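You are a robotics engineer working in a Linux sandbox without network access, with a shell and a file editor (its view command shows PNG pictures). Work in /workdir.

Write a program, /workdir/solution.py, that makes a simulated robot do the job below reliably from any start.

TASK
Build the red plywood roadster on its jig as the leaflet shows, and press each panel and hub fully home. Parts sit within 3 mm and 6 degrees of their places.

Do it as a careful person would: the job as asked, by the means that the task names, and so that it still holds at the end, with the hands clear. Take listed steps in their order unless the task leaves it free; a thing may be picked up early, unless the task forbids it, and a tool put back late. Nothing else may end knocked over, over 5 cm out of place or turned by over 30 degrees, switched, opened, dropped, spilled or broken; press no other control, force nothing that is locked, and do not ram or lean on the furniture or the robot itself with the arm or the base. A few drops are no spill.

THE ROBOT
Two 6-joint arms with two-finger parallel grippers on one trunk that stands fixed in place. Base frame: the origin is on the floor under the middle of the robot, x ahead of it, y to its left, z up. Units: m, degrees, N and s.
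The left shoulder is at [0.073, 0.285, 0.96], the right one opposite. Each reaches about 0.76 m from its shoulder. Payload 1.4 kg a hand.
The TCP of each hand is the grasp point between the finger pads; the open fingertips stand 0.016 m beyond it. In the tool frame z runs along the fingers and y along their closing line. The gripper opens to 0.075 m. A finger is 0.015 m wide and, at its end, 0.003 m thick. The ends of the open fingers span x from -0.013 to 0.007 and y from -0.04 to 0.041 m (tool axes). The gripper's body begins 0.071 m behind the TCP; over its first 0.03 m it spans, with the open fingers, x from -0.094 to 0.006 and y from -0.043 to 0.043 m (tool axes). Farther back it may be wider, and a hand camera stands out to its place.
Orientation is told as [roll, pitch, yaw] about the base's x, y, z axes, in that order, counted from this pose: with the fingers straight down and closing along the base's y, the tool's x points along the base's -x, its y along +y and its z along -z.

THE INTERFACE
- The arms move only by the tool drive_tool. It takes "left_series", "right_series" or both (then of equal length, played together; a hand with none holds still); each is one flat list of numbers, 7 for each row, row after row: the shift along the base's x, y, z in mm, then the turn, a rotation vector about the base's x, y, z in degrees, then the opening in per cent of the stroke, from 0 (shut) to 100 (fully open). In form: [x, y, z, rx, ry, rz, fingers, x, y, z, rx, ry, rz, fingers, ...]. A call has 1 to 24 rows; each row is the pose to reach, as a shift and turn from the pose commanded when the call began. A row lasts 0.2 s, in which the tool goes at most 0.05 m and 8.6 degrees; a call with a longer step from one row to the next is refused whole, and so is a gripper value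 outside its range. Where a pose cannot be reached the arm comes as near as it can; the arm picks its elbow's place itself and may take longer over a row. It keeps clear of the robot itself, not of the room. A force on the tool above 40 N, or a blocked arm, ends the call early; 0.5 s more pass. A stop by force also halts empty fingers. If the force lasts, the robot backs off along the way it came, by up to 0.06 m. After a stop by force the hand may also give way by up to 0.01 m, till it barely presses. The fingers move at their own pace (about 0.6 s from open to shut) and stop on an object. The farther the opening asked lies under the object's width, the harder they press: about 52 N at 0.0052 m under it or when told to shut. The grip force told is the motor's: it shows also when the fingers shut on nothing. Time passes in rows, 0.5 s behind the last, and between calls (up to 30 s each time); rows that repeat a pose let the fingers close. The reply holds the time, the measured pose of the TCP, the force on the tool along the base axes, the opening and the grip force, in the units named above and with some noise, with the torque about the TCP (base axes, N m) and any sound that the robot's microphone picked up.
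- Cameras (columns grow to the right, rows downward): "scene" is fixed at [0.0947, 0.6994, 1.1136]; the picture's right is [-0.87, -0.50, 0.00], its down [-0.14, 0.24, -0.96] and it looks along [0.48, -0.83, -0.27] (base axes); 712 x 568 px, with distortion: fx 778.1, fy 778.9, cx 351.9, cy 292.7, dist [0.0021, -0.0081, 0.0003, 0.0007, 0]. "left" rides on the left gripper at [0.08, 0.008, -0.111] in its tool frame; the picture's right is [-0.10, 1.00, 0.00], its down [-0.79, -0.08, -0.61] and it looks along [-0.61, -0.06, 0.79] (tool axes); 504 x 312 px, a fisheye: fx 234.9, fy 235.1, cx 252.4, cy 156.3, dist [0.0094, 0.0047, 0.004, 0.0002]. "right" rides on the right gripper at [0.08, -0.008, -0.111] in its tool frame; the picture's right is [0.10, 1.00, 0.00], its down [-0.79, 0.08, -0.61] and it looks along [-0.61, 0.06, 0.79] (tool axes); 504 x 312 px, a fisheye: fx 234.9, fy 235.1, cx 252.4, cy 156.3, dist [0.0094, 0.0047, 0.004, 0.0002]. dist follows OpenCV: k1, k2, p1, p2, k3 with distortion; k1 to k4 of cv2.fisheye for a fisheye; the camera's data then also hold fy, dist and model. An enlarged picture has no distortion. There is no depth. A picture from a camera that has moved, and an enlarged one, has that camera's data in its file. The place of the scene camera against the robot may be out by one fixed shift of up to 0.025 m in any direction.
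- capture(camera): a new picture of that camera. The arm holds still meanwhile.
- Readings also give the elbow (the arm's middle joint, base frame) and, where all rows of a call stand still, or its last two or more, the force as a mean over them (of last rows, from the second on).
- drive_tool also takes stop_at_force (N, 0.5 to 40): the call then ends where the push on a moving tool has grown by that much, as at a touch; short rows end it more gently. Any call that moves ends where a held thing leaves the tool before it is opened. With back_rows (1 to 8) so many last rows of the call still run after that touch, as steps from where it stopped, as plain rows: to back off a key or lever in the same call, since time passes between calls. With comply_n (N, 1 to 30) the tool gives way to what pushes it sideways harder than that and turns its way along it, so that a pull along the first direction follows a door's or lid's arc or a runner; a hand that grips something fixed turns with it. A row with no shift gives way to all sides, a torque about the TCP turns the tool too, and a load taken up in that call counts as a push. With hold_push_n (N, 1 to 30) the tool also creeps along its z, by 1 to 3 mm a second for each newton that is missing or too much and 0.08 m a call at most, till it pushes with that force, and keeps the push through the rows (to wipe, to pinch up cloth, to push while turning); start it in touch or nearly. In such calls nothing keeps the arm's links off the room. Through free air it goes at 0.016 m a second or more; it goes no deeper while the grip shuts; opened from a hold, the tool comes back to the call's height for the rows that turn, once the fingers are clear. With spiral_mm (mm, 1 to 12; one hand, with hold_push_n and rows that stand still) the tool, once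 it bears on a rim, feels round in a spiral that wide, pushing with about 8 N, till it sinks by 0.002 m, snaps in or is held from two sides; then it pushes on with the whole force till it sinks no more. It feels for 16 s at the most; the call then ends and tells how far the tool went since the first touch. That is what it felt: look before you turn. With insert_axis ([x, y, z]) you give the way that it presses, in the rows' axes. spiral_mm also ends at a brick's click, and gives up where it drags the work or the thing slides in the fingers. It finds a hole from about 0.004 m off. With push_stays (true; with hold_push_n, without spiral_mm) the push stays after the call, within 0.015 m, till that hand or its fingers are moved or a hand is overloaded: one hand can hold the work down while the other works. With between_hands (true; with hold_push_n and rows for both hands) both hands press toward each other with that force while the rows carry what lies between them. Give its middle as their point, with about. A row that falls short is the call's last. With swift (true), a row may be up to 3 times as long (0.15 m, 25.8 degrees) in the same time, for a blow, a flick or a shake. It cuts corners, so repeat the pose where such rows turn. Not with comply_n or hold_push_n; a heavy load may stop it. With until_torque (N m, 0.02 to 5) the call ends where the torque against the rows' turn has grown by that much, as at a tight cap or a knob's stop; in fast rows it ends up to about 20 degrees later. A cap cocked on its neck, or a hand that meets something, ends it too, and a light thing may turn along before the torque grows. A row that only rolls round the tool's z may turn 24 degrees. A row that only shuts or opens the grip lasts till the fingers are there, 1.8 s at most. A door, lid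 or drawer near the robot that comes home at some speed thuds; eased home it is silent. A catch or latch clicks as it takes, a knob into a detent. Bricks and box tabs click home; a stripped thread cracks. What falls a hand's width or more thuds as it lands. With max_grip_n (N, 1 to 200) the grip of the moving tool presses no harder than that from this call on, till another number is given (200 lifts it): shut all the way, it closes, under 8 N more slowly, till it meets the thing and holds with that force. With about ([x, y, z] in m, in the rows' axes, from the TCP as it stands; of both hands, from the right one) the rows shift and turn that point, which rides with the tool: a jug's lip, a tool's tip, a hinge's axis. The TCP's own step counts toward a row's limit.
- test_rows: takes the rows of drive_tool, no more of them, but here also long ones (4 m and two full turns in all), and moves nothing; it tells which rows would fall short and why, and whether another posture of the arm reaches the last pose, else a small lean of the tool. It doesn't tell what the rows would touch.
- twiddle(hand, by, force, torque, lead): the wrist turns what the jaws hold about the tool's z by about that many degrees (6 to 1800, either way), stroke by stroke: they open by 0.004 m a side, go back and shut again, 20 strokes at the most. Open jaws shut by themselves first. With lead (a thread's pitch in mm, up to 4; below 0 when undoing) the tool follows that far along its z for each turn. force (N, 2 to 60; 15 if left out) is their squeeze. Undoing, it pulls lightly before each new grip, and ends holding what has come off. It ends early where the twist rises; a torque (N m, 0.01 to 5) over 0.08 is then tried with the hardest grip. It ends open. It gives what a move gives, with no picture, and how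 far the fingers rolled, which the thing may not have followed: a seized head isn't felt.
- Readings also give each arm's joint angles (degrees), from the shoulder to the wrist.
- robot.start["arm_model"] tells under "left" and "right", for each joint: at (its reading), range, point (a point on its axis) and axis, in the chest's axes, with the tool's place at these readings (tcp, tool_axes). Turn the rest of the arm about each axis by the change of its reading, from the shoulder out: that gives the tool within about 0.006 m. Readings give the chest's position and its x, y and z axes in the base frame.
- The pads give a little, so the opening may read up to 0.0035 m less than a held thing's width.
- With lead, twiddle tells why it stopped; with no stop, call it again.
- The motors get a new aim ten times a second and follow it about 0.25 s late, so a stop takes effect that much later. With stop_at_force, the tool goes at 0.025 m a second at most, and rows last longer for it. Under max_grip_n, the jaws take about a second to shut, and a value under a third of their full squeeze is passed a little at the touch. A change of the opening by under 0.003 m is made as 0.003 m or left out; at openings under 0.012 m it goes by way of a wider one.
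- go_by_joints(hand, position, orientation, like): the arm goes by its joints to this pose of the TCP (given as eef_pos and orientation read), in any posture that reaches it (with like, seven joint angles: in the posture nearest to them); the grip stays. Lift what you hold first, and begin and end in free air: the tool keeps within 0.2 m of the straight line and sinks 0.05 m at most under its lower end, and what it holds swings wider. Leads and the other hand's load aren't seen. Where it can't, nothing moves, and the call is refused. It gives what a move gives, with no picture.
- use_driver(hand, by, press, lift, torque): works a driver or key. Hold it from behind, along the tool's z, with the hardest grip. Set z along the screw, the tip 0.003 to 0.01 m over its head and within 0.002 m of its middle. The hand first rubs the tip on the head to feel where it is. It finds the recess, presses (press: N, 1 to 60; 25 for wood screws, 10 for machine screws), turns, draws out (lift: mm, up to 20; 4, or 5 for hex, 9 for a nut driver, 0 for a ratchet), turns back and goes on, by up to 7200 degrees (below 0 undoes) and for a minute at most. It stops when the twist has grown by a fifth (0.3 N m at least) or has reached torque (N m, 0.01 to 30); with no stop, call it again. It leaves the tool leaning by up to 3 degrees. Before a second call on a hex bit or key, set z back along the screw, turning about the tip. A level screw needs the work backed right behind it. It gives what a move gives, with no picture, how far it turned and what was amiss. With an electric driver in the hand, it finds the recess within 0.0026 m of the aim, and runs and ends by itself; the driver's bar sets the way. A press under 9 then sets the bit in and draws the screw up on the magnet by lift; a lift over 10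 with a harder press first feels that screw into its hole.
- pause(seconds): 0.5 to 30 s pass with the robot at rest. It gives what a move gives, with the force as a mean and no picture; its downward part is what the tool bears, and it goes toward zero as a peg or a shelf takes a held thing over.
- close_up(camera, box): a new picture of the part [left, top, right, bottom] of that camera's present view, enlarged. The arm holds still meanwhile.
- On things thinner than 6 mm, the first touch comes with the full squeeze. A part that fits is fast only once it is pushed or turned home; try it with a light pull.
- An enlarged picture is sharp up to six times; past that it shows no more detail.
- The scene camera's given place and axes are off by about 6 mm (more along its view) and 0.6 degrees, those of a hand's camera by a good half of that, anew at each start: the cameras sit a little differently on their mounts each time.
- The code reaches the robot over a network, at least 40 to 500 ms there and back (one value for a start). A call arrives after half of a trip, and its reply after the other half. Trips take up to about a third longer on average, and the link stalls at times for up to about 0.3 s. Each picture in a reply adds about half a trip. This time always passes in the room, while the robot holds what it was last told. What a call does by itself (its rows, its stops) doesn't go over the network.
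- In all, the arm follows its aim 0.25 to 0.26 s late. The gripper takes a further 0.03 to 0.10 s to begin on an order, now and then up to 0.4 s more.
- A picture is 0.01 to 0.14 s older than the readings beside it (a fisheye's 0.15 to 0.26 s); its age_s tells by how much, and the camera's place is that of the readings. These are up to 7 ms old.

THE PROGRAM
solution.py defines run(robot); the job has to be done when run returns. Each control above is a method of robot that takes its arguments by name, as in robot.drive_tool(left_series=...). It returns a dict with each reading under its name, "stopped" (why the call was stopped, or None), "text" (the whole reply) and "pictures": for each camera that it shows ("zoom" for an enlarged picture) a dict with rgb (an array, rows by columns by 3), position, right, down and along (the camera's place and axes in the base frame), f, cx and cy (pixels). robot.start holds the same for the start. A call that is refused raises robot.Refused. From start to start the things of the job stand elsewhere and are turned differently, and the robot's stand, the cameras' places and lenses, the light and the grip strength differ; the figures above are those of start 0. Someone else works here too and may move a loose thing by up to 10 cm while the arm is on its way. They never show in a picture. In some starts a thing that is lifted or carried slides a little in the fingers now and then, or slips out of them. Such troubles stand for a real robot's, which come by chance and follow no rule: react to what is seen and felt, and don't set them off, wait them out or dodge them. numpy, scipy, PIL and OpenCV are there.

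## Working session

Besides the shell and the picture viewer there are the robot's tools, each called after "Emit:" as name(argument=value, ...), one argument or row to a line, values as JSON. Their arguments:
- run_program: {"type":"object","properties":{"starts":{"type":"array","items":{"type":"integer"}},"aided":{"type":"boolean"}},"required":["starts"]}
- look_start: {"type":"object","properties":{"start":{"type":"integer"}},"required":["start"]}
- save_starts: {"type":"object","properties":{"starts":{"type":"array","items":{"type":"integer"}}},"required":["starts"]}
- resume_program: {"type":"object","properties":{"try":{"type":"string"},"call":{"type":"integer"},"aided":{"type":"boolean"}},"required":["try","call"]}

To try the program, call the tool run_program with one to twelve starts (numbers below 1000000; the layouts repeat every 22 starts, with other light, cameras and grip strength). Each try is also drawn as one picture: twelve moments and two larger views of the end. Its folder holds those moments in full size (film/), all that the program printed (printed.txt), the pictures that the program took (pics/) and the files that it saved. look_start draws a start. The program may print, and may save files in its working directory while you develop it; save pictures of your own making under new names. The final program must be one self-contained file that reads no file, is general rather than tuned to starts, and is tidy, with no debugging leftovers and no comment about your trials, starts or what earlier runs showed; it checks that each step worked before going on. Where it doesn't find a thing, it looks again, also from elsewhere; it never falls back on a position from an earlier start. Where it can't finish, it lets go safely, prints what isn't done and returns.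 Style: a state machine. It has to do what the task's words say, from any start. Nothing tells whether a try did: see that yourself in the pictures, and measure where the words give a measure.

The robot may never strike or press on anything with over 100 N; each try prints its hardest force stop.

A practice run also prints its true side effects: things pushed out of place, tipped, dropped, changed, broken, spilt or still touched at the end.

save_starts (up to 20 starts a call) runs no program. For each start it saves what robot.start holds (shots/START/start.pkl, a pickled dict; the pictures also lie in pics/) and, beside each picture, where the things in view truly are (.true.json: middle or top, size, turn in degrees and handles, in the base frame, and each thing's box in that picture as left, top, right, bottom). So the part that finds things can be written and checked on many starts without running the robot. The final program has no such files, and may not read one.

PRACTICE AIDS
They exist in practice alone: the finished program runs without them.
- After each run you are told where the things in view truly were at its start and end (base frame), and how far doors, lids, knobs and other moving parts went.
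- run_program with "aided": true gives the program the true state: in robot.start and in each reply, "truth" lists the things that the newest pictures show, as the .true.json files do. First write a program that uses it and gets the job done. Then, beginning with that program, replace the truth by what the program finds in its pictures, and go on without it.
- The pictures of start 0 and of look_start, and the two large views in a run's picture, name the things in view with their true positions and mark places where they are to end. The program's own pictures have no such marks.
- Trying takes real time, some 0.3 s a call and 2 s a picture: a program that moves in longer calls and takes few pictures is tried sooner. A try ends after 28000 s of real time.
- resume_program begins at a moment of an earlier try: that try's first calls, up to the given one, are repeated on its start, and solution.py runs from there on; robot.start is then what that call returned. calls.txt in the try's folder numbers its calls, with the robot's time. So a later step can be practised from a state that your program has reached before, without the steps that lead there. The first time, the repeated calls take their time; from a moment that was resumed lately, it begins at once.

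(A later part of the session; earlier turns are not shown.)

```bash
cd /workdir && cat src/40_vision* src/45_search* src/50_world* src/55_kin*
```

```text
# ------------------------------------------------------------------------------------------------------------ vision

def tones(rgb):
    """Brightness and two colour ratios, on a scale that shade and colour cast only shift."""
    red, green, blue = np.moveaxis(np.log(np.maximum(rgb, 0) + 12.0), -1, 0)
    return np.stack([(red + green + blue) * 0.25, red - green, (blue - green) * 0.8], -1)


def agreement(seen, expected):
    """From 0 to 1: how well a change of tones across an edge agrees with the expected one."""
    seen_size, expected_size = norm(seen) + 1e-6, norm(expected) + 1e-6
    cosine = np.sum(seen * expected, -1) / (seen_size * expected_size)
    ratio = np.minimum(np.minimum(seen_size / expected_size * 1.8, expected_size / seen_size * 2.5), 1)
    return np.clip((cosine - 0.2) / 0.65, 0, 1) * ratio


class View:
    """A picture, with the camera that took it."""

    def __init__(self, picture, camera):
        self.camera = camera
        self.rgb = cv2.GaussianBlur(np.asarray(picture["rgb"], np.float32), (0, 0), 0.7)
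        self.size = np.array(self.rgb.shape[1::-1])
        self.focal = np.array([picture["f"], picture.get("fy", picture["f"])])
        self.centre = np.array([picture["cx"], picture["cy"]]) - 0.5
        self.bend = np.r_[np.asarray(picture["dist"])[::-1], 1] if picture.get("model") == "fisheye" else None

    def project(self, points):
        local = apply(inverse(self.camera.pose), points)
        if self.bend is None:
            return self.centre + self.focal * local[..., :2] / np.maximum(local[..., 2:], 1)
        angle = np.arctan2(norm(local[..., :2]), local[..., 2])[..., None]
        return self.centre + self.focal * unit(local[..., :2]) * angle * np.polyval(self.bend, angle ** 2)

    def rays(self, pixels):
        flat = (pixels - self.centre) / self.focal
        if self.bend is None:
            local = unit(np.c_[flat, np.ones(len(flat))])
        else:
            angle = radius = norm(flat)[:, None]
            for _ in range(5):
                angle = radius / np.polyval(self.bend, np.minimum(angle, 1.4) ** 2)
            local = np.c_[unit(flat) * np.sin(angle), np.cos(angle)]
        return local @ self.camera.pose[:3, :3].T

    def shows(self, pixels, margin=4):
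        inside = (pixels > margin).all(-1) & (pixels < self.size - 1 - margin).all(-1)
        return inside if self.bend is None else inside & (norm((pixels - self.centre) / self.focal) < 1.05)

    def sample(self, pixels, picture=None):
        pixels = pixels.astype(np.float32)
        return cv2.remap(self.rgb if picture is None else picture, pixels[..., 0], pixels[..., 1], cv2.INTER_LINEAR,
                         borderMode=cv2.BORDER_REPLICATE)


class Outline:
    """Points on the edges of some bodies that a view should show, with the change of tones expected across each."""

    def __init__(self, view, scene, bodies, gap=2.0, fine=False, cell=4):
        origin = view.camera.pose[:3, 3]
        kept = [body.shape.sharp | (not fine) for body in bodies]
        points = np.vstack([apply(body.pose, body.shape.points[keep]) for body, keep in zip(bodies, kept)])
        tangents = np.vstack([body.shape.tangents[keep] @ body.pose[:3, :3].T for body, keep in zip(bodies, kept)])
        owners = np.repeat(np.arange(len(bodies)), [keep.sum() for keep in kept])
        pixels = view.project(points)
        chosen = np.flatnonzero(view.shows(pixels))
        rays = points[chosen] - origin
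        chosen = chosen[cast(scene, origin, unit(rays))[0] > norm(rays) - 0.4]
        along = view.project(points[chosen] + tangents[chosen]) - pixels[chosen]
        across = unit(along)[:, ::-1] * (1, -1)
        keys = np.c_[pixels[chosen] // cell, np.round(np.arctan2(across[:, 1], across[:, 0]) % np.pi * 1.5)]
        first = np.unique(keys, axis=0, return_index=True)[1]
        chosen, across = chosen[first], across[first]

        offsets = np.array([-1.25, -0.4, 0.4, 1.25]) * gap
        probes = pixels[chosen, None] + offsets[:, None] * across[:, None]
        _, colour, normal, _ = cast(scene, origin, view.rays(probes.reshape(-1, 2)))
        tone = tones(shaded(colour, normal)).reshape(-1, 4, 3)
        step = tone[:, 2] - tone[:, 1]
        clutter = norm(tone[:, 0] - tone[:, 1]) + norm(tone[:, 3] - tone[:, 2])
        good = (norm(step) > 0.2) & (clutter < 0.5 * norm(step)) & (colour.reshape(-1, 4) != NOTHING).all(1)
        if not any(body.shape.slabs[0].face == HAND for body in bodies):
            good &= (colour.reshape(-1, 4) != HAND).all(1)
        chosen = chosen[good]

        self.view, self.gap = view, gap
        self.points, self.pixels, self.owners = points[chosen], pixels[chosen], owners[chosen]
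        self.across, self.step = across[good], step[good]
        self.weights = np.clip(norm(self.step) / 0.7, 0, 1)
        self.slopes = np.stack([view.project(self.points + axis) - self.pixels for axis in (X, Y, Z)], -1)

    def flow(self, pivot):
        """How each point moves in the picture when the bodies shift and turn about the pivot."""
        return np.concatenate([self.slopes, np.radians(np.cross((self.points - pivot)[:, None], self.slopes))], -1)

    def search(self, reach, count=4):
        """Finds the likeliest edges in the picture within reach of each point: their offsets and agreements."""
        margin = int(np.ceil(self.gap)) + 1
        steps = np.arange(-reach - margin, reach + margin + 1)
        line = self.pixels[:, None] + steps[:, None] * self.across[:, None]
        along = self.across[:, None, ::-1] * (1, -1)
        profile = sum(self.view.sample(line + side * along) for side in (-1, 0, 1)) / 3
        slope = norm(np.gradient(profile, axis=1))
        before, here, after = (slope[:, margin + k:len(steps) - margin + k] for k in (-1, 0, 1))
        tone, span = tones(profile), margin - 1
        seen = tone[:, margin + span:len(steps) - margin + span] - tone[:, margin - span:-margin - span]
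        score = agreement(seen, self.step[:, None]) * ((here >= before) & (here > after))
        score *= self.view.shows(line[:, margin:-margin], 2)
        offset = steps[margin:-margin] + np.clip(0.5 * (after - before) / (2 * here - before - after + 1e-6), -1, 1)
        best = np.argsort(-score, axis=1)[:, :count]
        self.offsets, self.scores = np.take_along_axis(offset, best, 1), np.take_along_axis(score, best, 1)
        return self

    def matches(self, tolerance):
        return (self.scores * np.exp(-0.5 * (self.offsets / tolerance) ** 2)).max(1)


def settle(outlines, pivot, doubt, done, start, widths):
    """The motion that brings outlines onto the edges found, given the doubt about a pose already moved by done."""
    rows = np.vstack([np.einsum("ni,nij->nj", outline.across, outline.flow(pivot)) for outline in outlines])
    offsets, scores, weights = (np.concatenate([getattr(outline, name) for outline in outlines])
                                for name in ("offsets", "scores", "weights"))
    prior, motion = np.linalg.inv(doubt), start
    worth = weights * min(0.3, 25 / weights.sum())
    for width in widths:
        misses = offsets - (rows @ motion)[:, None]
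        belief = scores * np.exp(-0.5 * (misses / width) ** 2)
        belief *= (worth / (belief.sum(1) + 0.15) / (0.5 * width) ** 2)[:, None]
        information = rows.T @ (rows * belief.sum(1)[:, None]) + prior
        motion = motion + np.linalg.solve(information, rows.T @ (belief * misses).sum(1) - prior @ (motion + done))
    misses = offsets - (rows @ motion)[:, None]
    quality = np.average((scores * np.exp(-0.5 * (misses / 1.2) ** 2)).max(1), weights=weights)
    return motion, quality, np.linalg.inv(information)


def first_guesses(outline, pivot, doubt, count):
    """Motions under which a whole outline lies on like edges of the picture, searched as wide as the doubt goes."""
    view, chosen = outline.view, np.random.default_rng(0).permutation(len(outline.pixels))[:260]
    flow, across, weights = outline.flow(pivot)[chosen], outline.across[chosen], outline.weights[chosen]
    mean = flow.mean(0)
    scatter = mean @ doubt @ mean.T
    gain = doubt @ mean.T @ np.linalg.inv(scatter)
    rest = doubt - gain @ mean @ doubt
    draws = np.random.default_rng(1).multivariate_normal(np.zeros(6), rest, 16, check_valid="ignore")
    strain = np.sqrt(np.mean(np.einsum("nij,kj->kni", flow, draws) ** 2))
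    reach = 2.6 * np.sqrt(np.diag(scatter)) + 2
    stride = max(1.5, reach.max() / 18)
    draws = np.vstack([np.zeros(6), draws[:int(np.clip(8 * (strain / stride - 0.5), 0, 16))]])
    grid = np.stack(np.meshgrid(*[np.arange(-r, r + stride, stride) for r in reach]), -1).reshape(-1, 2)
    distance = np.einsum("ni,ij,nj->n", grid, np.linalg.inv(scatter + np.eye(2)), grid)
    grid, distance = grid[distance < 9], distance[distance < 9]
    tone, span = tones(cv2.GaussianBlur(view.rgb, (0, 0), 0.45 * stride)), max(1.5, 0.9 * stride)
    found = []
    for draw in draws:
        pixels = (outline.pixels[chosen] + flow @ draw)[:, None] + grid
        seen = view.sample(pixels + span * across[:, None], tone) - view.sample(pixels - span * across[:, None], tone)
        score = weights @ agreement(seen, outline.step[chosen, None]) / weights.sum() - 0.004 * distance
        for _ in range(3):
            best = score.argmax()
            found.append((score[best], draw + gain @ grid[best]))
            score[norm(grid - grid[best]) < 2.5 * stride] = -1
    found.sort(key=lambda guess: -guess[0])
    return [motion for _, motion in found[:count]], stride


class Fit:
    """How well bodies matched a picture, on how much edge, and the doubt that is left."""

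    def __init__(self, quality=0.0, support=0.0, doubt=None):
        self.quality, self.support, self.doubt, self.surprise = quality, support, doubt, 0.0


def align(views, scene, bodies, move, pivot, doubt, guesses=3):
    """Matches bodies to views. move(pose) is to displace the bodies against the cameras by that pose."""

    def outlines(reach, fine):
        found = [Outline(view, scene, bodies, 1.5 if view.bend is not None else 2.0, fine) for view in views]
        return [outline.search(reach) for outline in found if len(outline.pixels) > 5]

    def refine(done, reach, widths, fine):
        found = outlines(reach, fine)
        if not found:
            return done, Fit()
        motion, quality, left = settle(found, pivot, doubt, done, np.zeros(6), widths)
        move(twist(motion, pivot))
        return done + motion, Fit(quality, sum(outline.weights.sum() for outline in found), left)

    found = outlines(2, False)
    if not found:
        return Fit()
    starts, stride = first_guesses(max(found, key=lambda outline: len(outline.pixels)), pivot, doubt, guesses)
    width = max(2.5, 1.3 * stride)
    trials = []
    for start in starts:
        move(twist(start, pivot))
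        done, fit = refine(start, int(2.5 * width), np.geomspace(width, 1.2, 14), False)
        move(inverse(twist(done - start, pivot) @ twist(start, pivot)))
        trials.append((fit.quality - 0.004 * done @ np.linalg.solve(doubt, done), done))
        if fit.quality > 0.72:
            break
    done = max(trials, key=lambda trial: trial[0])[1]
    move(twist(done, pivot))
    done, fit = refine(done, 6, np.geomspace(2.5, 1.0, 10), False)
    done, fit = refine(done, 3, np.geomspace(1.3, 0.8, 6), all(view.bend is None for view in views))
    fit.surprise = done @ np.linalg.solve(doubt, done)
    return fit


# ------------------------------------------------------------------------------------------------------------ search

CELL, REGION = 3.0, (270, 840, -620, 620)


def colour_map(view, scene, height):
    """A map of the level at a height over the bare table, seen from above: which surface each cell looks like."""
    xs, ys = np.arange(REGION[0], REGION[1], CELL), np.arange(REGION[2], REGION[3], CELL)
    points = np.stack(np.meshgrid(xs, ys, [height], indexing="ij"), -1)[:, :, 0]
    pixels = view.project(points)
    origin = view.camera.pose[:3, 3]
    shown = view.shows(pixels)
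    shown[shown] = cast(scene, origin, unit(points[shown] - origin))[1] == TABLE
    tone = tones(view.sample(pixels))
    nominal = tones(COLOURS)
    tone -= np.median(tone[shown & (tone[..., 1] < -0.3)], 0) * (1, 0, 0) - nominal[TABLE] * (1, 0, 0)
    kinds = np.array([TABLE, PALE, BEECH, BURNT, RED, BLACK, WHITE])
    nearest = kinds[norm((tone[:, :, None] - nominal[kinds]) * (0.7, 1, 1)).argmin(-1)]
    nearest[tone[..., 1] < -0.35] = TABLE
    cloth = cv2.erode((view.shows(pixels) & (tone[..., 1] < -0.35)).astype(np.uint8), np.ones((3, 3)))
    top = cv2.fillConvexPoly(np.zeros_like(cloth), cv2.convexHull(cv2.findNonZero(cloth)), 1) > 0
    return np.where(shown & top, nearest, NOTHING)


def places(colours, size, inside, outside, count):
    """The likeliest poses on the table of a rectangle, by the worth of each colour inside it and round it."""
    worth = np.zeros((2, len(COLOURS)), np.float32)
    for row, values in zip(worth, (inside, outside)):
        row[list(values)] = list(values.values())
    layers = np.dstack([worth[0][colours], worth[1][colours]])
    side = int(np.hypot(*colours.shape))
    inner = tuple(int(length / CELL) | 1 for length in size[::-1])
    outer = tuple(length + 8 for length in inner)
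    found = []
    for yaw in range(0, 180, 6):
        matrix = cv2.getRotationMatrix2D((colours.shape[1] / 2, colours.shape[0] / 2), -yaw, 1)
        matrix[:, 2] += (side - colours.shape[1]) / 2, (side - colours.shape[0]) / 2
        turned = cv2.warpAffine(layers, matrix, (side, side))
        within, around = cv2.blur(turned, inner), cv2.blur(turned[..., 1], outer)
        share = np.prod(inner) / np.prod(outer)
        score = within[..., 0] + 0.6 * (around - share * within[..., 1]) / (1 - share)
        for _ in range(count):
            _, best, _, spot = cv2.minMaxLoc(score)
            column, row = cv2.invertAffineTransform(matrix) @ (*spot, 1)
            found.append((best, REGION[0] + row * CELL, REGION[2] + column * CELL, yaw))
            cv2.circle(score, spot, min(inner), -9, -1)
    chosen = []
    for score, x, y, yaw in sorted(found, reverse=True):
        if score > 0.3 and all(np.hypot(x - other[0], y - other[1]) > 0.6 * min(size) for other in chosen):
            chosen.append((x, y, yaw))
    return [shift(x, y, TABLE_HEIGHT) @ turn(yaw * Z) for x, y, yaw in chosen[:count]]


class Look:
    """What a thing looks like from above: a rectangle at a height, and the worth of each colour in and round it."""

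    def __init__(self, size, height, base, support, inside, outside):
        self.size, self.height, self.base, self.support = size, TABLE_HEIGHT + height, base, support
        self.inside, self.outside = {TABLE: -1, **inside}, {TABLE: 1, **outside}


LOOKS = {
    "chassis": Look((236, 72), FLOOR_HEIGHT, FLOOR_HEIGHT, 120, {PALE: 1, WHITE: 0.6, BEECH: 0.3, BURNT: 0.3},
                    {PALE: -1, WHITE: -1, BEECH: 0.3, BURNT: 0.3}),
    "wheel rack": Look((112, 220), 16, 0, 150, {BEECH: 1, BURNT: 0.9, PALE: 0.5, BLACK: 0.9}, {BEECH: -0.5}),
    "panel rack": Look((104, 210), 18, 0, 200, {BEECH: 1, BURNT: 0.9, PALE: 0.6, RED: 0.5, BLACK: 0.5}, {BEECH: -0.5}),
    "side rack": Look((70, 260), 18, 0, 150, {RED: 1.6, BEECH: 0.7, BURNT: 0.6, PALE: 0.3},
                      {BEECH: -0.5, RED: -0.5, WHITE: -0.3}),
    "engine cover": Look((89, 56), 20, STAND_HEIGHT + 3, 45, {RED: 1, WHITE: 1, PALE: 0.5, BURNT: 0.2},
                         {RED: -1, WHITE: -1, BEECH: -0.5}),
    "rear deck": Look((80, 56), 20, STAND_HEIGHT + 3, 45, {RED: 1, BLACK: 0.6, BURNT: 0.4},
                      {RED: -1, WHITE: -1, BEECH: -0.5}),
}
# ------------------------------------------------------------------------------------------------------------- world

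class World:
    """The bodies known so far, with one covariance over the errors of their poses, each in the body's own frame."""

    def __init__(self):
        self.bodies, self.covariance = [], np.zeros((0, 0))
        self.table = self.add(Body("table", SHAPES["table"]))

    @property
    def scene(self):
        return [body for body in self.bodies if body.shape is not None]

    def add(self, body, shifts=0, turns=0):
        self.bodies.append(body)
        self.covariance = np.pad(self.covariance, (0, 6))
        self.blur(body, shifts, turns)
        return body

    def remove(self, body):
        for child in self.carried(body):
            self.remove(child)
        self.covariance = np.delete(np.delete(self.covariance, self.rows(body), 0), self.rows(body), 1)
        self.bodies.remove(body)

    def carried(self, carrier):
        return [body for body in self.bodies if body.carrier is carrier]

    def rows(self, body):
        start = 6 * self.bodies.index(body)
        return slice(start, start + 6)

    def blur(self, body, shifts, turns, keep=1.0):
        """Adds doubt about a body's pose along and about its own axes, keeping a share of what was known."""
        rows = self.rows(body)
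        self.covariance[rows] *= keep
        self.covariance[:, rows] *= keep
        self.covariance[rows, rows] += spread(shifts, turns)

    def shake(self, body, about, shifts, turns):
        """Adds doubt about a body's pose along and about the axes of another pose."""
        link = np.linalg.inv(body.effect(about[:3, 3]))
        self.covariance[self.rows(body), self.rows(body)] += link @ spread(shifts, turns, about) @ link.T

    def loosen(self, body, shifts, turns, keep):
        """Lets a body that wanders round its carrier forget part of where it was."""
        body.local = moved(np.eye(4), keep * difference(body.local, np.eye(4)))
        self.blur(body, shifts * np.sqrt(1 - keep ** 2), turns * np.sqrt(1 - keep ** 2), keep)

    def put(self, body, carrier, pose, shifts=0.05, turns=0.05):
        body.carrier = carrier
        body.pose = pose
        self.blur(body, shifts, turns, keep=0)

    def effect(self, body, pivot):
        """How the errors of a body and its carriers move the body, as a motion about the pivot."""
        matrix = np.zeros((6, len(self.covariance)))
        while body is not None:
            matrix[:, self.rows(body)] = body.effect(pivot)
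            body = body.carrier
        return matrix

    def doubt(self, body, against, pivot):
        link = self.effect(body, pivot) - self.effect(against, pivot)
        return link @ self.covariance @ link.T + spread(0.05, 0.02), link

    def match(self, views, anchor, bodies=None):
        """Matches a body, or some that it carries, to views from one camera. Nothing is changed yet."""
        bodies, camera = bodies or [anchor], views[0].camera
        local, pivot = anchor.local, np.mean([body.middle for body in bodies], 0)

        def move(pose):
            anchor.pose = pose @ anchor.pose

        fit = align(views, self.scene, bodies, move, pivot, self.doubt(anchor, camera, pivot)[0])
        fit.anchor, fit.camera, fit.pivot, fit.seen = anchor, camera, pivot, inverse(camera.pose) @ anchor.pose
        anchor.local = local
        return fit

    def accept(self, fit):
        """Shares out what a match has shown among all the poses that were in doubt."""
        doubt, link = self.doubt(fit.anchor, fit.camera, fit.pivot)
        gain = self.covariance @ link.T @ np.linalg.inv(doubt)
        about = shift(fit.pivot)
        for _ in range(3):
            motion = difference(fit.camera.pose @ fit.seen @ inverse(fit.anchor.pose) @ about, about)
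            for body, error in zip(self.bodies, (gain @ motion).reshape(-1, 6)):
                if error.any():
                    body.correct(error)
        self.covariance -= gain @ (doubt - fit.doubt) @ gain.T
        self.covariance = (self.covariance + self.covariance.T) / 2
# -------------------------------------------------------------------------------------------------------- kinematics

SIDES = {"left": 1, "right": -1}
LOWEST, HIGHEST = np.array([-148, -88, 2, -88, 2, -118.0]), np.array([173, 118, 175, 88, 178, 118.0])
SHOULDER, UPPER_ARM, FOREARM, WRIST, TOOL = np.array([60, 300, 960.0]), 264, (245, 0, 60), 74, (166.3, 0, -44)
STRAIGHT = np.degrees(np.arctan2(FOREARM[2], FOREARM[0]))
FLANGE = frame(-Z, Y, TOOL)
DOWN = frame(-X, Y)


def links(side, joints):
    """The poses of an arm's six joints, and of its TCP."""
    swing = shift(SHOULDER * (1, side, 1)) @ turn(-side * joints[0] * Z)
    shoulder = swing @ shift(20, 0, 0) @ turn(joints[1] * Y)
    elbow = shoulder @ shift(0, 0, UPPER_ARM) @ turn((joints[2] - 90) * Y)
    pitch = elbow @ shift(FOREARM) @ turn(joints[3] * Y)
    yaw = pitch @ shift(WRIST, 0, 0) @ turn(side * (joints[4] - 90) * Z)
    roll = yaw @ turn(-side * joints[5] * X)
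    return np.array([swing, shoulder, elbow, pitch, yaw, roll, roll @ FLANGE])


def forward(side, joints):
    return links(side, joints)[-1]


def jacobian(side, joints, point):
    """The shift of a point that rides with the tool, and its turn, for one degree of each joint."""
    poses = links(side, joints)[:6]
    axes = poses[np.arange(6), :3, [2, 1, 1, 1, 2, 0]] * np.array([-side, 1, 1, 1, side, -side])[:, None]
    return np.c_[np.radians(np.cross(axes, point - poses[:, :3, 3])), axes].T


def backward(side, poses):
    """The joints for one pose or many, NaN where the arm is too short."""
    across, along, position = poses[..., :3, 0], poses[..., :3, 2], poses[..., :3, 3]
    x, y, z = np.moveaxis(position - TOOL[0] * along + TOOL[2] * across - SHOULDER * (1, side, 1), -1, 0)
    swing = np.arctan2(y, x)
    out = np.stack([np.cos(swing), np.sin(swing), 0 * swing], -1)
    aside = np.cross(Z, out)
    yaw = np.arcsin(np.clip(np.sum(along * aside, -1), -1, 1))
    pitch = (np.arctan2(-along[..., 2], np.sum(along * out, -1)) + np.pi / 2) % (2 * np.pi) - np.pi / 2
    radius, height = np.hypot(x, y) - 20 - WRIST * np.cos(pitch), z + WRIST * np.sin(pitch)
    length = norm(FOREARM)
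    cosine = (radius ** 2 + height ** 2 - UPPER_ARM ** 2 - length ** 2) / (2 * UPPER_ARM * length)
    bend = np.arccos(np.where(np.abs(cosine) < 1, cosine, np.nan))
    lean = np.arctan2(radius, height) - np.arctan2(length * np.sin(bend), UPPER_ARM + length * cosine)
    up = out * np.sin(pitch)[..., None] + Z * np.cos(pitch)[..., None]
    roll = np.arctan2(np.sum(poses[..., :3, 1] * up, -1), -np.sum(across * up, -1))
    joints = np.stack([-side * swing, lean, bend, pitch - lean - bend, side * yaw, -side * roll], -1)
    return np.degrees(joints) + (0, 0, STRAIGHT, 90 - STRAIGHT, 90, 0)


def slack(joints):
    """How many degrees the joints are from a limit, a stretched elbow or a folded wrist."""
    margins = np.minimum(joints - LOWEST, HIGHEST - joints) - (0, 0, STRAIGHT + 4, 0, 10, 0)
    return np.nan_to_num(margins.min(-1), nan=-99)


class Linkage(Body):
    """The end of an arm on its stand. Its errors are the offsets of the six joints from their readings."""

    def __init__(self, side, stand, joints, reading):
        super().__init__("linkage", None, carrier=stand)
        self.side, self.offsets = side, np.zeros(6)
        self.read(joints, reading)

    def at(self, joints):
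        return forward(self.side, joints + self.offsets)

    def read(self, joints, reading):
        self.joints, self.reading = joints, reading
        self.local = self.at(joints) @ inverse(forward(self.side, joints)) @ reading

    def effect(self, pivot):
        stand = self.carrier.pose
        rates = jacobian(self.side, self.joints + self.offsets, apply(inverse(stand), pivot))
        return np.kron(np.eye(2), stand[:3, :3]) @ rates

    def correct(self, error):
        self.offsets = self.offsets + error
        self.read(self.joints, self.reading)
```

```bash
cd /workdir && cat src/60_arm* src/70_planner*
```

```text
# --------------------------------------------------------------------------------------------------------------- arm

STROKE, ROW_SHIFT, ROW_TURN, ROWS = 75.0, 48.0, 8.3, 24
STIFFNESS = np.radians([80, 80, 80, 10, 10, 10]) * 1000
PULSE_GAIN = np.array([0.9, 1.0, 1.0, 0.7, 0.7, 0.7])
PULSE_NOISE = np.array([0.08, 0.14, 0.14, 0.11, 0.11, 0.11])
PLAY, PINCH = (1.2, 0.25), (1, 0, 11)


class Trouble(Exception):
    """A step did not work out."""


def camera_pose(picture):
    down = unit(np.asarray(picture["down"], float))
    return frame(unit(np.cross(down, picture["along"])), down, np.asarray(picture["position"]) * 1000)


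class Eye:
    """A camera."""

    def __init__(self, rig, name, camera):
        self.rig, self.name, self.camera = rig, name, camera
        self.lens = View(rig.robot.start["pictures"][name], camera)

    def picture(self, points):
        """A new picture: the whole of it, or enlarged round some points."""
        if points is None:
            return self.rig.call("capture", camera=self.name)["pictures"][self.name]
        pixels, shape = np.clip(self.lens.project(points), 0, self.lens.size), np.array([1, 0.8 if self.name == "scene" else 1])
        half = shape * np.clip((np.ptp(pixels, axis=0) / shape).max() / 2 + 10, self.lens.size[0] / 12, self.lens.size[0] / 3.8)
        middle = np.clip((pixels.min(0) + pixels.max(0)) / 2, half, self.lens.size - half)
        box = np.round(np.r_[middle - half, middle + half]).astype(int).tolist()
        return self.rig.call("close_up", camera=self.name, box=box)["pictures"]["zoom"]

    def view(self, points=None):
        return View(self.picture(points), self.camera)


class Hand:
    """The solid parts of a gripper and its camera, riding on a frame."""

    def __init__(self, tool, side):
        self.tool = tool
        self.fingers = [Body(name, SHAPES[name], carrier=tool) for name in ("finger", "thumb")]
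        self.bodies = self.fingers + [Body("palm", SHAPES["palm"], carrier=tool),
                                      Body("mount", SHAPES["mount"], shift(0, 8 * side, 0), tool)]

    def spread(self, opening):
        for finger, sign in zip(self.fingers, (1, -1)):
            finger.local = shift(0, sign * opening / 2, 0)

    def at(self, pose, opening):
        self.tool.pose = pose
        self.spread(opening)
        return self.bodies


class Arm(Eye):
    """One arm, steered joint by joint. A joint stays behind its aim by a lag, and starts only beyond a threshold."""

    def __init__(self, rig, name):
        self.world, self.name, self.side, start = rig.world, name, SIDES[name], rig.robot.start
        self.joints = self.aim = np.delete(start[name + "_joint angles"], 2)
        self.stand = self.world.add(Body("stand", None))
        self.world.shake(self.stand, shift(SHOULDER * (1, self.side, 1)), (5, 3, 2), 0.5)
        self.linkage = self.world.add(Linkage(self.side, self.stand, self.joints, self.read_pose(start)),
                                      (1.0, 1.0, 1.0), (1.6, 1.6, 1.6))
        self.play = self.world.add(Body("play", None, carrier=self.linkage), *PLAY)
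        seat = shift(1, 0, -0.3) @ turn((0.35 * self.side, 0.78, 0))
        self.tool = self.world.add(Body("tool", None, seat, self.play), 0.6, 0.2)
        self.mount = inverse(self.linkage.reading) @ camera_pose(start["pictures"][name])
        super().__init__(rig, name, self.world.add(Body("camera", None, inverse(seat) @ self.mount, self.tool), 3, 0.4))
        self.jaws = self.world.add(Body("jaws", None, carrier=self.tool))
        self.hand, self.ghost = Hand(self.jaws, self.side), Hand(Body("ghost", None), self.side)
        self.limbs = [Body(name, SHAPES[name]) for name in ("forearm", "wrist")]
        for body in self.hand.bodies + self.limbs:
            self.world.add(body)
        self.lags = np.array([[0.35, 1.5, 0.8, 1.3, 0.8, 0.8], [0.35, 1.5, 1.3, 1.3, 0.8, 0.8]])
        self.thresholds = self.lags + 0.1
        self.opening, self.in_step = STROKE, False
        self.read(start)

    def read_pose(self, reply):
        pose = shift(np.asarray(reply[self.name + "_eef_pos"]) * 1000)
        pose[:3, :3] = Rotation.from_euler("xyz", reply[self.name + "_orientation"], degrees=True).as_matrix()
        return pose @ DOWN

    def read(self, reply):
        joints = np.delete(reply[self.name + "_joint angles"], 2)
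        travel = norm(joints - self.joints)
        if travel > 0.15:
            self.world.loosen(self.play, *PLAY, 0.95 * np.exp(-travel / 30))
        self.joints = joints
        self.linkage.read(joints, self.read_pose(reply))
        self.force = np.asarray(reply.get(self.name + "_mean force", reply[self.name + "_force"]), float)
        self.width = reply[self.name + "_grip_width"] * 1000
        self.hand.spread(self.width)
        for limb, pose in zip(self.limbs, links(self.side, joints + self.linkage.offsets)[2:]):
            limb.local = pose

    @property
    def load(self):
        return [body for body in self.world.carried(self.tool) if body.shape is not None]

    def joints_for(self, pose, body=None):
        """The joints that bring the tool, or a body that it carries, to a pose."""
        end = inverse(self.stand.pose) @ pose @ inverse((body or self.tool).pose) @ self.linkage.pose
        return backward(self.side, end) - self.linkage.offsets

    def tool_at(self, joints):
        return self.stand.pose @ self.linkage.at(joints) @ self.play.local @ self.tool.local

    def leaning(self, joints, senses):
        """The aim that keeps joints moving each in its sense, or at rest where the sense is 0."""
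        return joints + (self.lags[0] * (senses + 1) + self.lags[1] * (senses - 1)) / 2

    def send(self, aims, **options):
        """Plays aims, one a row, with more rows between those that lie far apart."""
        dense = []
        for start, end in zip([self.aim] + list(aims), aims):
            step = difference(forward(self.side, end), forward(self.side, start))
            count = int(1.1 * max(norm(step[:3]) / ROW_SHIFT, norm(step[3:]) / ROW_TURN)) + 1
            dense += list(np.linspace(start, end, count + 1)[1:])
        for first in range(0, len(dense), ROWS):
            origin, batch = forward(self.side, self.aim), dense[first:first + ROWS]
            rows = [np.r_[difference(forward(self.side, aim), origin), 100 * self.opening / STROKE] for aim in batch]
            reply = self.rig.call("drive_tool", **{self.name + "_series": np.ravel(rows).tolist()}, **options)
            self.aim = batch[-1]
            if reply["stopped"] or "out of reach" in reply["text"]:
                self.aim, self.in_step = self.joints, False
                raise Trouble(f"the {self.name} arm stopped: {reply['stopped'] or reply['text'].splitlines()[0]}")

    def synchronise(self):
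        """Makes the aim known again, at the start and after a call that was cut short."""
        pose = forward(self.side, self.joints)
        angles = Rotation.from_matrix((pose @ DOWN)[:3, :3]).as_euler("xyz", degrees=True)
        self.aim = self.joints
        self.rig.call("go_by_joints", hand=self.name, position=(pose[:3, 3] / 1000).tolist(),
                      orientation=angles.tolist(), like=np.insert(self.joints, 2, 0).tolist())
        self.in_step = True

    def grip(self, opening):
        self.opening = float(np.clip(opening, 0, STROKE))
        self.send([self.aim] * 4)

    def glide(self, path):
        """Follows a path of joints, one a row, leading each joint by its lag."""
        path = np.vstack([self.joints, path])
        moving = np.ptp(path, axis=0) > 0.25
        path = np.where(moving, path, self.joints)
        senses = np.clip(np.diff(path, axis=0) / 0.02, -1, 1)
        aims = [self.leaning(path[0], 0.8 * senses[0])] + list(self.leaning(path[1:], senses))
        self.send(aims + [aims[-1]] * 3 + [self.leaning(path[-1], 0)] * 2)
        learnt = np.flatnonzero((np.abs(senses[-1]) == 1) & (np.ptp(path, axis=0) > 1))
        rows = (senses[-1, learnt] < 0).astype(int)
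        missing = ((path[-1] - self.joints) * senses[-1])[learnt]
        self.lags[rows, learnt] = np.clip(self.lags[rows, learnt] + 0.5 * np.clip(missing, -0.6, 0.6), -0.5, 3)

    def path(self, poses, body):
        """The joints that take the tool, or a body that it carries, through some poses."""
        path = self.joints_for(np.array([(body or self.tool).pose, *poses]), body)
        if slack(path[1:]).min() < -3:
            raise Trouble(f"the {self.name} arm cannot reach that far")
        return path[1:] - path[0] + self.joints

    def move(self, goal, body=None, speed=60):
        """Takes the tool, or a body that it carries, along a straight line to a pose."""
        self.glide(self.path(line((body or self.tool).pose, goal, speed), body))

    def bearing(self, poses, force, body):
        """The aims that follow poses while the fingertips push with a force."""
        path, rates = self.path(poses, body), self.linkage.effect(apply(self.tool.pose, PINCH))
        onward = np.linalg.solve(rates, np.r_[unit(force), 0, 0, 0])
        senses = np.clip((np.diff(np.vstack([path[:1], path]), axis=0) + 0.2 * onward) / 0.01, -1, 1)
        return list(self.leaning(path, senses) + np.degrees(force @ rates[:3]) / STIFFNESS)

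    def relax(self):
        """Takes the load off the joints where they stand."""
        for _ in range(2):
            self.send(np.linspace(self.aim, self.leaning(self.joints, 0), 3)[[1, 2, 2]])

    def nudge(self, steps):
        """Moves some joints a little, by a short pulse beyond their thresholds."""
        start, senses, columns = self.joints, np.sign(steps), np.arange(6)
        rows, rest = (senses < 0).astype(int), self.leaning(start + steps, 0)
        pulse = np.where(senses, start + senses * self.thresholds[rows, columns] + steps / PULSE_GAIN, rest)
        self.send([pulse, pulse, rest, rest])
        missing = (start + steps - self.joints) * senses
        missing += 0.08 * (np.abs(self.joints - start) < 0.05) * np.abs(senses)
        self.thresholds[rows, columns] = np.clip(self.thresholds[rows, columns] + 0.5 * missing, 0, self.lags.max(0) + 1)

    def servo(self, goal, tolerance, body=None, tries=8):
        """Nudges as few joints as will do till a pose is met within a tolerance, which is given as a covariance.
        Tells how many nudges it made."""
        body, scale = body or self.tool, np.linalg.cholesky(np.linalg.inv(tolerance)).T
        for attempt in range(tries + 1):
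            error = scale @ difference(goal, body.pose)
            if norm(error) < 1 or attempt == tries:
                return attempt
            effects, options = scale @ self.linkage.effect(body.pose[:3, 3]), []
            for chosen in map(np.array, itertools.product((False, True), repeat=6)):
                if chosen.any():
                    matrix, steps = effects[:, chosen], np.zeros(6)
                    steps[chosen] = np.linalg.solve(matrix.T @ matrix + 0.02 * np.eye(chosen.sum()), matrix.T @ error)
                    noise = np.sum((matrix * (PULSE_NOISE + 0.1 * np.abs(steps))[chosen]) ** 2)
                    options.append((norm(error - effects @ steps) ** 2 + 0.25 * np.log1p(2 * noise), steps))
            steps = min(options, key=lambda option: option[0])[1]
            if np.abs(steps).max() > 1.5:
                self.glide(np.linspace(self.joints, self.joints + steps, 2 + int(np.abs(steps).max() / 2))[1:])
            else:
                self.nudge(steps)

    def view(self, points=None):
        picture = self.picture(points)
        self.world.loosen(self.play, *PLAY, 0.99)
        self.linkage.read(self.joints, camera_pose(picture) @ inverse(self.mount))
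        return View(picture, self.camera)


class Rig:
    """The robot with its two arms."""

    def __init__(self, robot, world):
        self.robot, self.world = robot, world
        self.arms = [Arm(self, name) for name in SIDES]
        camera = Body("camera", None, camera_pose(robot.start["pictures"]["scene"]))
        self.overseer = Eye(self, "scene", world.add(camera, 14, 0.6))

    def other(self, arm):
        return self.arms[arm is self.arms[0]]

    def call(self, control, **arguments):
        try:
            reply = getattr(self.robot, control)(**arguments)
        except self.robot.Refused as refusal:
            raise Trouble(f"{control} was refused: {refusal}") from None
        if "time" in reply:
            for arm in self.arms:
                arm.read(reply)
        return reply
# ----------------------------------------------------------------------------------------------------------- planner

FINGERTIP = 16.0


class Place:
    """Where a part belongs on the car. It goes in along way, and at each gate, so many mm from home, has to find a
    slot by moving along an axis. It may be let go at loose mm."""

    def __init__(self, name, kind, position, way, gates, loose, flips=(), spins=1):
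        self.name, self.kind, self.way, self.gates, self.entry, self.loose = name, kind, way, gates, gates[0][0], loose
        self.poses = [shift(*position) @ turn(180 * flip) @ turn(360 * k / spins * Y)
                      for flip in (0 * Z, *flips) for k in range(spins)]


def leaflet():
    """The places in the order of the leaflet's steps; within a step, the tail's come first."""
    corners = [(f"{end} {hand}", x, side) for end, x in zip(("rear", "front"), AXLES[::-1])
               for hand, side in SIDES.items()]
    crossing = [(36, Y), (14, X), (5, X)]
    return ([Place(f"{hand} side", "side", (0, side * TRACK, 0), -Z, [(20, Y), (11, X)], 2)
             for hand, side in SIDES.items()]
            + [Place("rear wall", "wall", (REAR_WALL_X, 0, 0), -Z, crossing, 2, [Z]),
               Place("front wall", "wall", (FRONT_WALL_X, 0, 0), -Z, crossing, 2, [Z]),
               Place("tailboard", "tailboard", (TAILBOARD_X, 0, 0), -Z, crossing, 2),
               Place("radiator", "radiator", (RADIATOR_X, 0, 0), -Z, crossing, 2),
               Place("rear deck", "rear deck", (76, 0, 47), -Z, [(8, X)], 1),
               Place("engine cover", "engine cover", (-69.5, 0, 47), -Z, [(8, X)], 1),
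               Place("windscreen", "windscreen", (WINDSCREEN_X, 0, 0), -Z, [(40, Y), (18, X), (5, X)], 2)]
            + [Place(f"{name} wheel", "wheel", (x, side * 47.2, AXLE_HEIGHT), -side * Y, [(15.3, X)], 2, [Z], 36)
               for name, x, side in corners]
            + [Place(f"{name} hub", "hub", (x, side * 53.4, AXLE_HEIGHT), -side * Y, [(9.1, X)], 6.2, [Z], 2)
               for name, x, side in corners])


class Grasp:
    """A pose of the tool in a part's frame, with the part's width there and the opening to come at it with."""

    def __init__(self, pose, width, play, cost):
        self.pose, self.width, self.opening, self.cost = pose, width, min(width + 2 * play, STROKE), cost


def grasps(spot, axis, width, depth, play, cost=0.0, about=-Z, angles=range(-70, 71, 5)):
    """The grasps that close along an axis on a spot, with the fingertips by a depth beyond it."""
    for angle, sign in itertools.product(angles, (1, -1)):
        along = apply(turn(angle * axis), about)
        pose = frame(np.cross(sign * axis, along), sign * axis, spot) @ shift(-1, 0, depth - FINGERTIP)
        yield Grasp(pose, width, play, cost)


def rim_grasps(radius, depth, slants):
    for angle in range(0, 360, 30):
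        out = apply(turn(angle * Y), Z)
        for slant in slants:
            yield from grasps(radius * out, Y, 6, depth, 6, abs(slant) / 60, -out, [slant])


def panel_grasps(tab):
    return [*grasps((0, 0, 48.5), Y, 2 * tab, 3, 6), *grasps((0, 0, 43), X, 6, 5, 6, 1.0, angles=range(-60, 61, 15))]


def side_grasps():
    found = [grasp for x, z in ((-85, 26), (-54, 26), (-25, 26), (0, 24), (61, 26), (88, 26))
             for grasp in grasps((x, 0, z), Y, 6, 6, 6, abs(x) / 40, angles=range(-60, 61, 10))]
    for first, second in itertools.pairwise(STATIONS):
        middle = (first + second) / 2
        found += grasps((middle, 0, 30), X, second - first - 6.4, 5, 1.6, 1.5 + abs(middle) / 40)
    return found


def cover_grasps(middle, end):
    askew = [grasp for skew in (-32, -24, -16, -8, 8, 16, 24, 32)
             for grasp in grasps((middle, 0, 0), apply(turn(skew * Z), Y), 56 + abs(skew) / 2, 4, 6, 2 + abs(skew) / 12)]
    return [*grasps((middle, 0, 0), Y, 56, 4, 6), *grasps((middle, 0, 0), Y, 56, 4, 6, about=Z), *askew,
            *grasps((end, 0, 0), Z, 6, 5, 6, 1.0, -np.sign(end) * X, range(-60, 61, 20))]


GRASPS = {
    "side": side_grasps(),
    "wall": panel_grasps(15),
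    "radiator": panel_grasps(10),
    "tailboard": panel_grasps(6),
    "windscreen": [*grasps((0, 0, 73), Y, 67.5, 3, 6), *grasps((0, 0, 80), X, 6, 4, 6, 0.5, angles=range(-60, 61, 15))],
    "engine cover": cover_grasps(2, -38),
    "rear deck": cover_grasps(-1, 33),
    "wheel": list(rim_grasps(21, 5, range(-55, 56, 5))),
    "hub": list(rim_grasps(9.5, 3.5, range(-60, 61, 5))),
}


def posture_cost(joints, tools):
    """How awkward postures are: near a limit, with the wrist folded or with the fingers far from upright."""
    margin = slack(joints)
    tilt = np.degrees(np.arccos(np.clip(-tools[..., 2, 2], -1, 1)))
    cost = 25 / np.maximum(margin + 2, 1) + ((joints[..., 4] - 90) / 45) ** 2 + (tilt / 50) ** 2
    return np.where(margin > 1, cost, np.inf)


class Hold:
    """An arm's grasp on a part at a pose."""

    def __init__(self, arm, grasp, pose, cost):
        self.arm, self.grasp, self.pose, self.cost = arm, grasp, pose, cost


class Site:
    """Where a part is to be held: at any of some poses, with room for the hand at some offsets from there."""

    def __init__(self, poses, offsets, obstacles, play=np.inf):
        self.poses, self.offsets, self.obstacles, self.play = np.array(poses), offsets, obstacles, play
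        self.gaps = {}

    def costs(self, arm, choices):
        tools = self.poses @ np.array([grasp.pose for grasp in choices])[:, None]
        return np.max([posture_cost(backward(arm.side, shift(offset) @ tools), tools) for offset in self.offsets], 0)

    def crowding(self, arm, grasp, pose):
        tool = pose @ grasp.pose
        key = arm.name, np.round(tool + 0.0123, 1).tobytes()
        if key not in self.gaps:
            gap, opening = 6.0, min(grasp.opening, grasp.width + 2 * self.play)
            for offset in self.offsets:
                gap = clearance(arm.ghost.at(shift(offset) @ tool, opening), self.obstacles, gap)
            self.gaps[key] = gap
        return 4 / (self.gaps[key] + 0.7) if self.gaps[key] > 0.3 else np.inf

    def holds(self, arm, choices, count, source=None):
        """The best holds here; given a source with one pose, only with grasps that also serve there."""
        costs = self.costs(arm, choices) + [[grasp.cost] for grasp in choices]
        costs = costs + source.costs(arm, choices) if source else costs
        found, tried, taken = [], len(self.gaps), set()
        for index in np.argsort(costs, axis=None)[:np.isfinite(costs).sum()]:
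            row, column = divmod(index, len(self.poses))
            if len(self.gaps) > tried + 300 or len(found) >= count and costs[row, column] > found[count - 1].cost - 0.6:
                break
            grasp, pose = choices[row], self.poses[column]
            if row in taken:
                continue
            cost = costs[row, column] + (source.crowding(arm, grasp, source.poses[0]) if source else 0)
            cost += self.crowding(arm, grasp, pose) if np.isfinite(cost) else 0
            if np.isfinite(cost):
                taken.add(row)
                found = sorted(found + [Hold(arm, grasp, pose, cost)], key=lambda hold: hold.cost)
        return found[:count]


def meeting_poses():
    turns = Rotation.random(3000, random_state=0).as_matrix()
    spots = np.array(list(itertools.product((390, 440, 490), (-60, 0, 60), (910, 950))), float)
    poses = np.tile(np.eye(4), (len(turns), 1, 1))
    poses[:, :3, :3], poses[:, :3, 3] = turns, spots[np.arange(len(poses)) % len(spots)]
    return poses


MEETING_POSES, HANDOVER_COST, BACK_OFF = meeting_poses(), 3.0, 50.0


def meeting(part, given, taken, obstacles):
    """The best hold in the air for one arm to take a part from the other, if the two grasps leave each other room."""
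    pair, gap = (given, taken), 20.0
    for backs in ((0, 0), (0, 20), (20, 0), (0, BACK_OFF), (BACK_OFF, 0)):
        gap = clearance(*[hold.arm.ghost.at(hold.grasp.pose @ shift(0, 0, -back), hold.grasp.opening)
                          for hold, back in zip(pair, backs)], gap)
    if gap < 6:
        return None
    poses = MEETING_POSES @ shift(-(given.grasp.pose[:3, 3] + taken.grasp.pose[:3, 3]) / 2)
    costs = 40 / gap + sum(Site(poses, [0 * Z], []).costs(hold.arm, [hold.grasp])[0] for hold in pair)
    for index in np.argsort(costs)[:min(12, np.isfinite(costs).sum())]:
        bones, bodies, free = [], [Body(part.name, part.shape, poses[index])], True
        for hold in pair:
            tool = poses[index] @ hold.grasp.pose
            free &= slack(backward(hold.arm.side, tool @ shift(0, 0, -BACK_OFF))) > 5
            joints = links(hold.arm.side, backward(hold.arm.side, tool))[2:5, :3, 3]
            bones.append(np.vstack([np.linspace(a, b, 8) for a, b in itertools.pairwise(joints)]))
            bodies += hold.arm.ghost.at(tool, hold.grasp.opening)
        if free and norm(bones[0][:, None] - bones[1]).min() > 130 and clearance(bodies, obstacles, 30) >= 30:
            return Hold(taken.arm, taken.grasp, poses[index], costs[index] + HANDOVER_COST)
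    return None


def route_cost(route):
    return sum(hold.cost for hold in route) if route and all(route) else np.inf


def handovers(part, starts, ends, obstacles, limit=40):
    """Routes from some holds to others of the other arm, over a meeting in the air."""

    def promise(pair):
        first, second = (apply(hold.grasp.pose, (-30, 0, -60)) for hold in pair)
        return pair[0].cost + pair[1].cost + ((max(norm(first - second), 1) - 170) / 45) ** 2

    pairs = sorted(itertools.product(starts, ends), key=promise)
    routes = [[start, meeting(part, start, end, obstacles), end] for start, end in pairs[:limit]]
    return sorted(filter(all, routes), key=route_cost)


def best_route(rig, part, source, target, held=None):
    """The holds by which a part gets from its source, or from a present hold, to its target."""
    choices, routes = GRASPS[part.name], []
    for arm in [held.arm] if held else rig.arms:
        for end in target.holds(arm, [held.grasp] if held else choices, 1, source):
            routes.append([held or Hold(arm, end.grasp, part.pose, 0), end])
    for steps, bar in ((1, 11), (2, 30)):
        if min(map(route_cost, routes), default=np.inf) < bar:
            break
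        for arm in [held.arm] if held else rig.arms:
            starts, other = [held] if held else source.holds(arm, choices, 8), rig.other(arm)
            ends = target.holds(other if steps == 1 else arm, choices, 60) if starts else []
            if steps == 1:
                routes += handovers(part, starts, ends, target.obstacles)[:1]
            elif ends:
                middles = [Hold(other, grasp, None, grasp.cost) for grasp in choices[::max(1, len(choices) // 150) | 1]]
                for first in handovers(part, starts, middles, target.obstacles)[:5]:
                    for second in handovers(part, first[2:], ends, target.obstacles, 15)[:1]:
                        routes.append(first[:2] + second[1:])
    return min(routes, key=route_cost, default=None)
```

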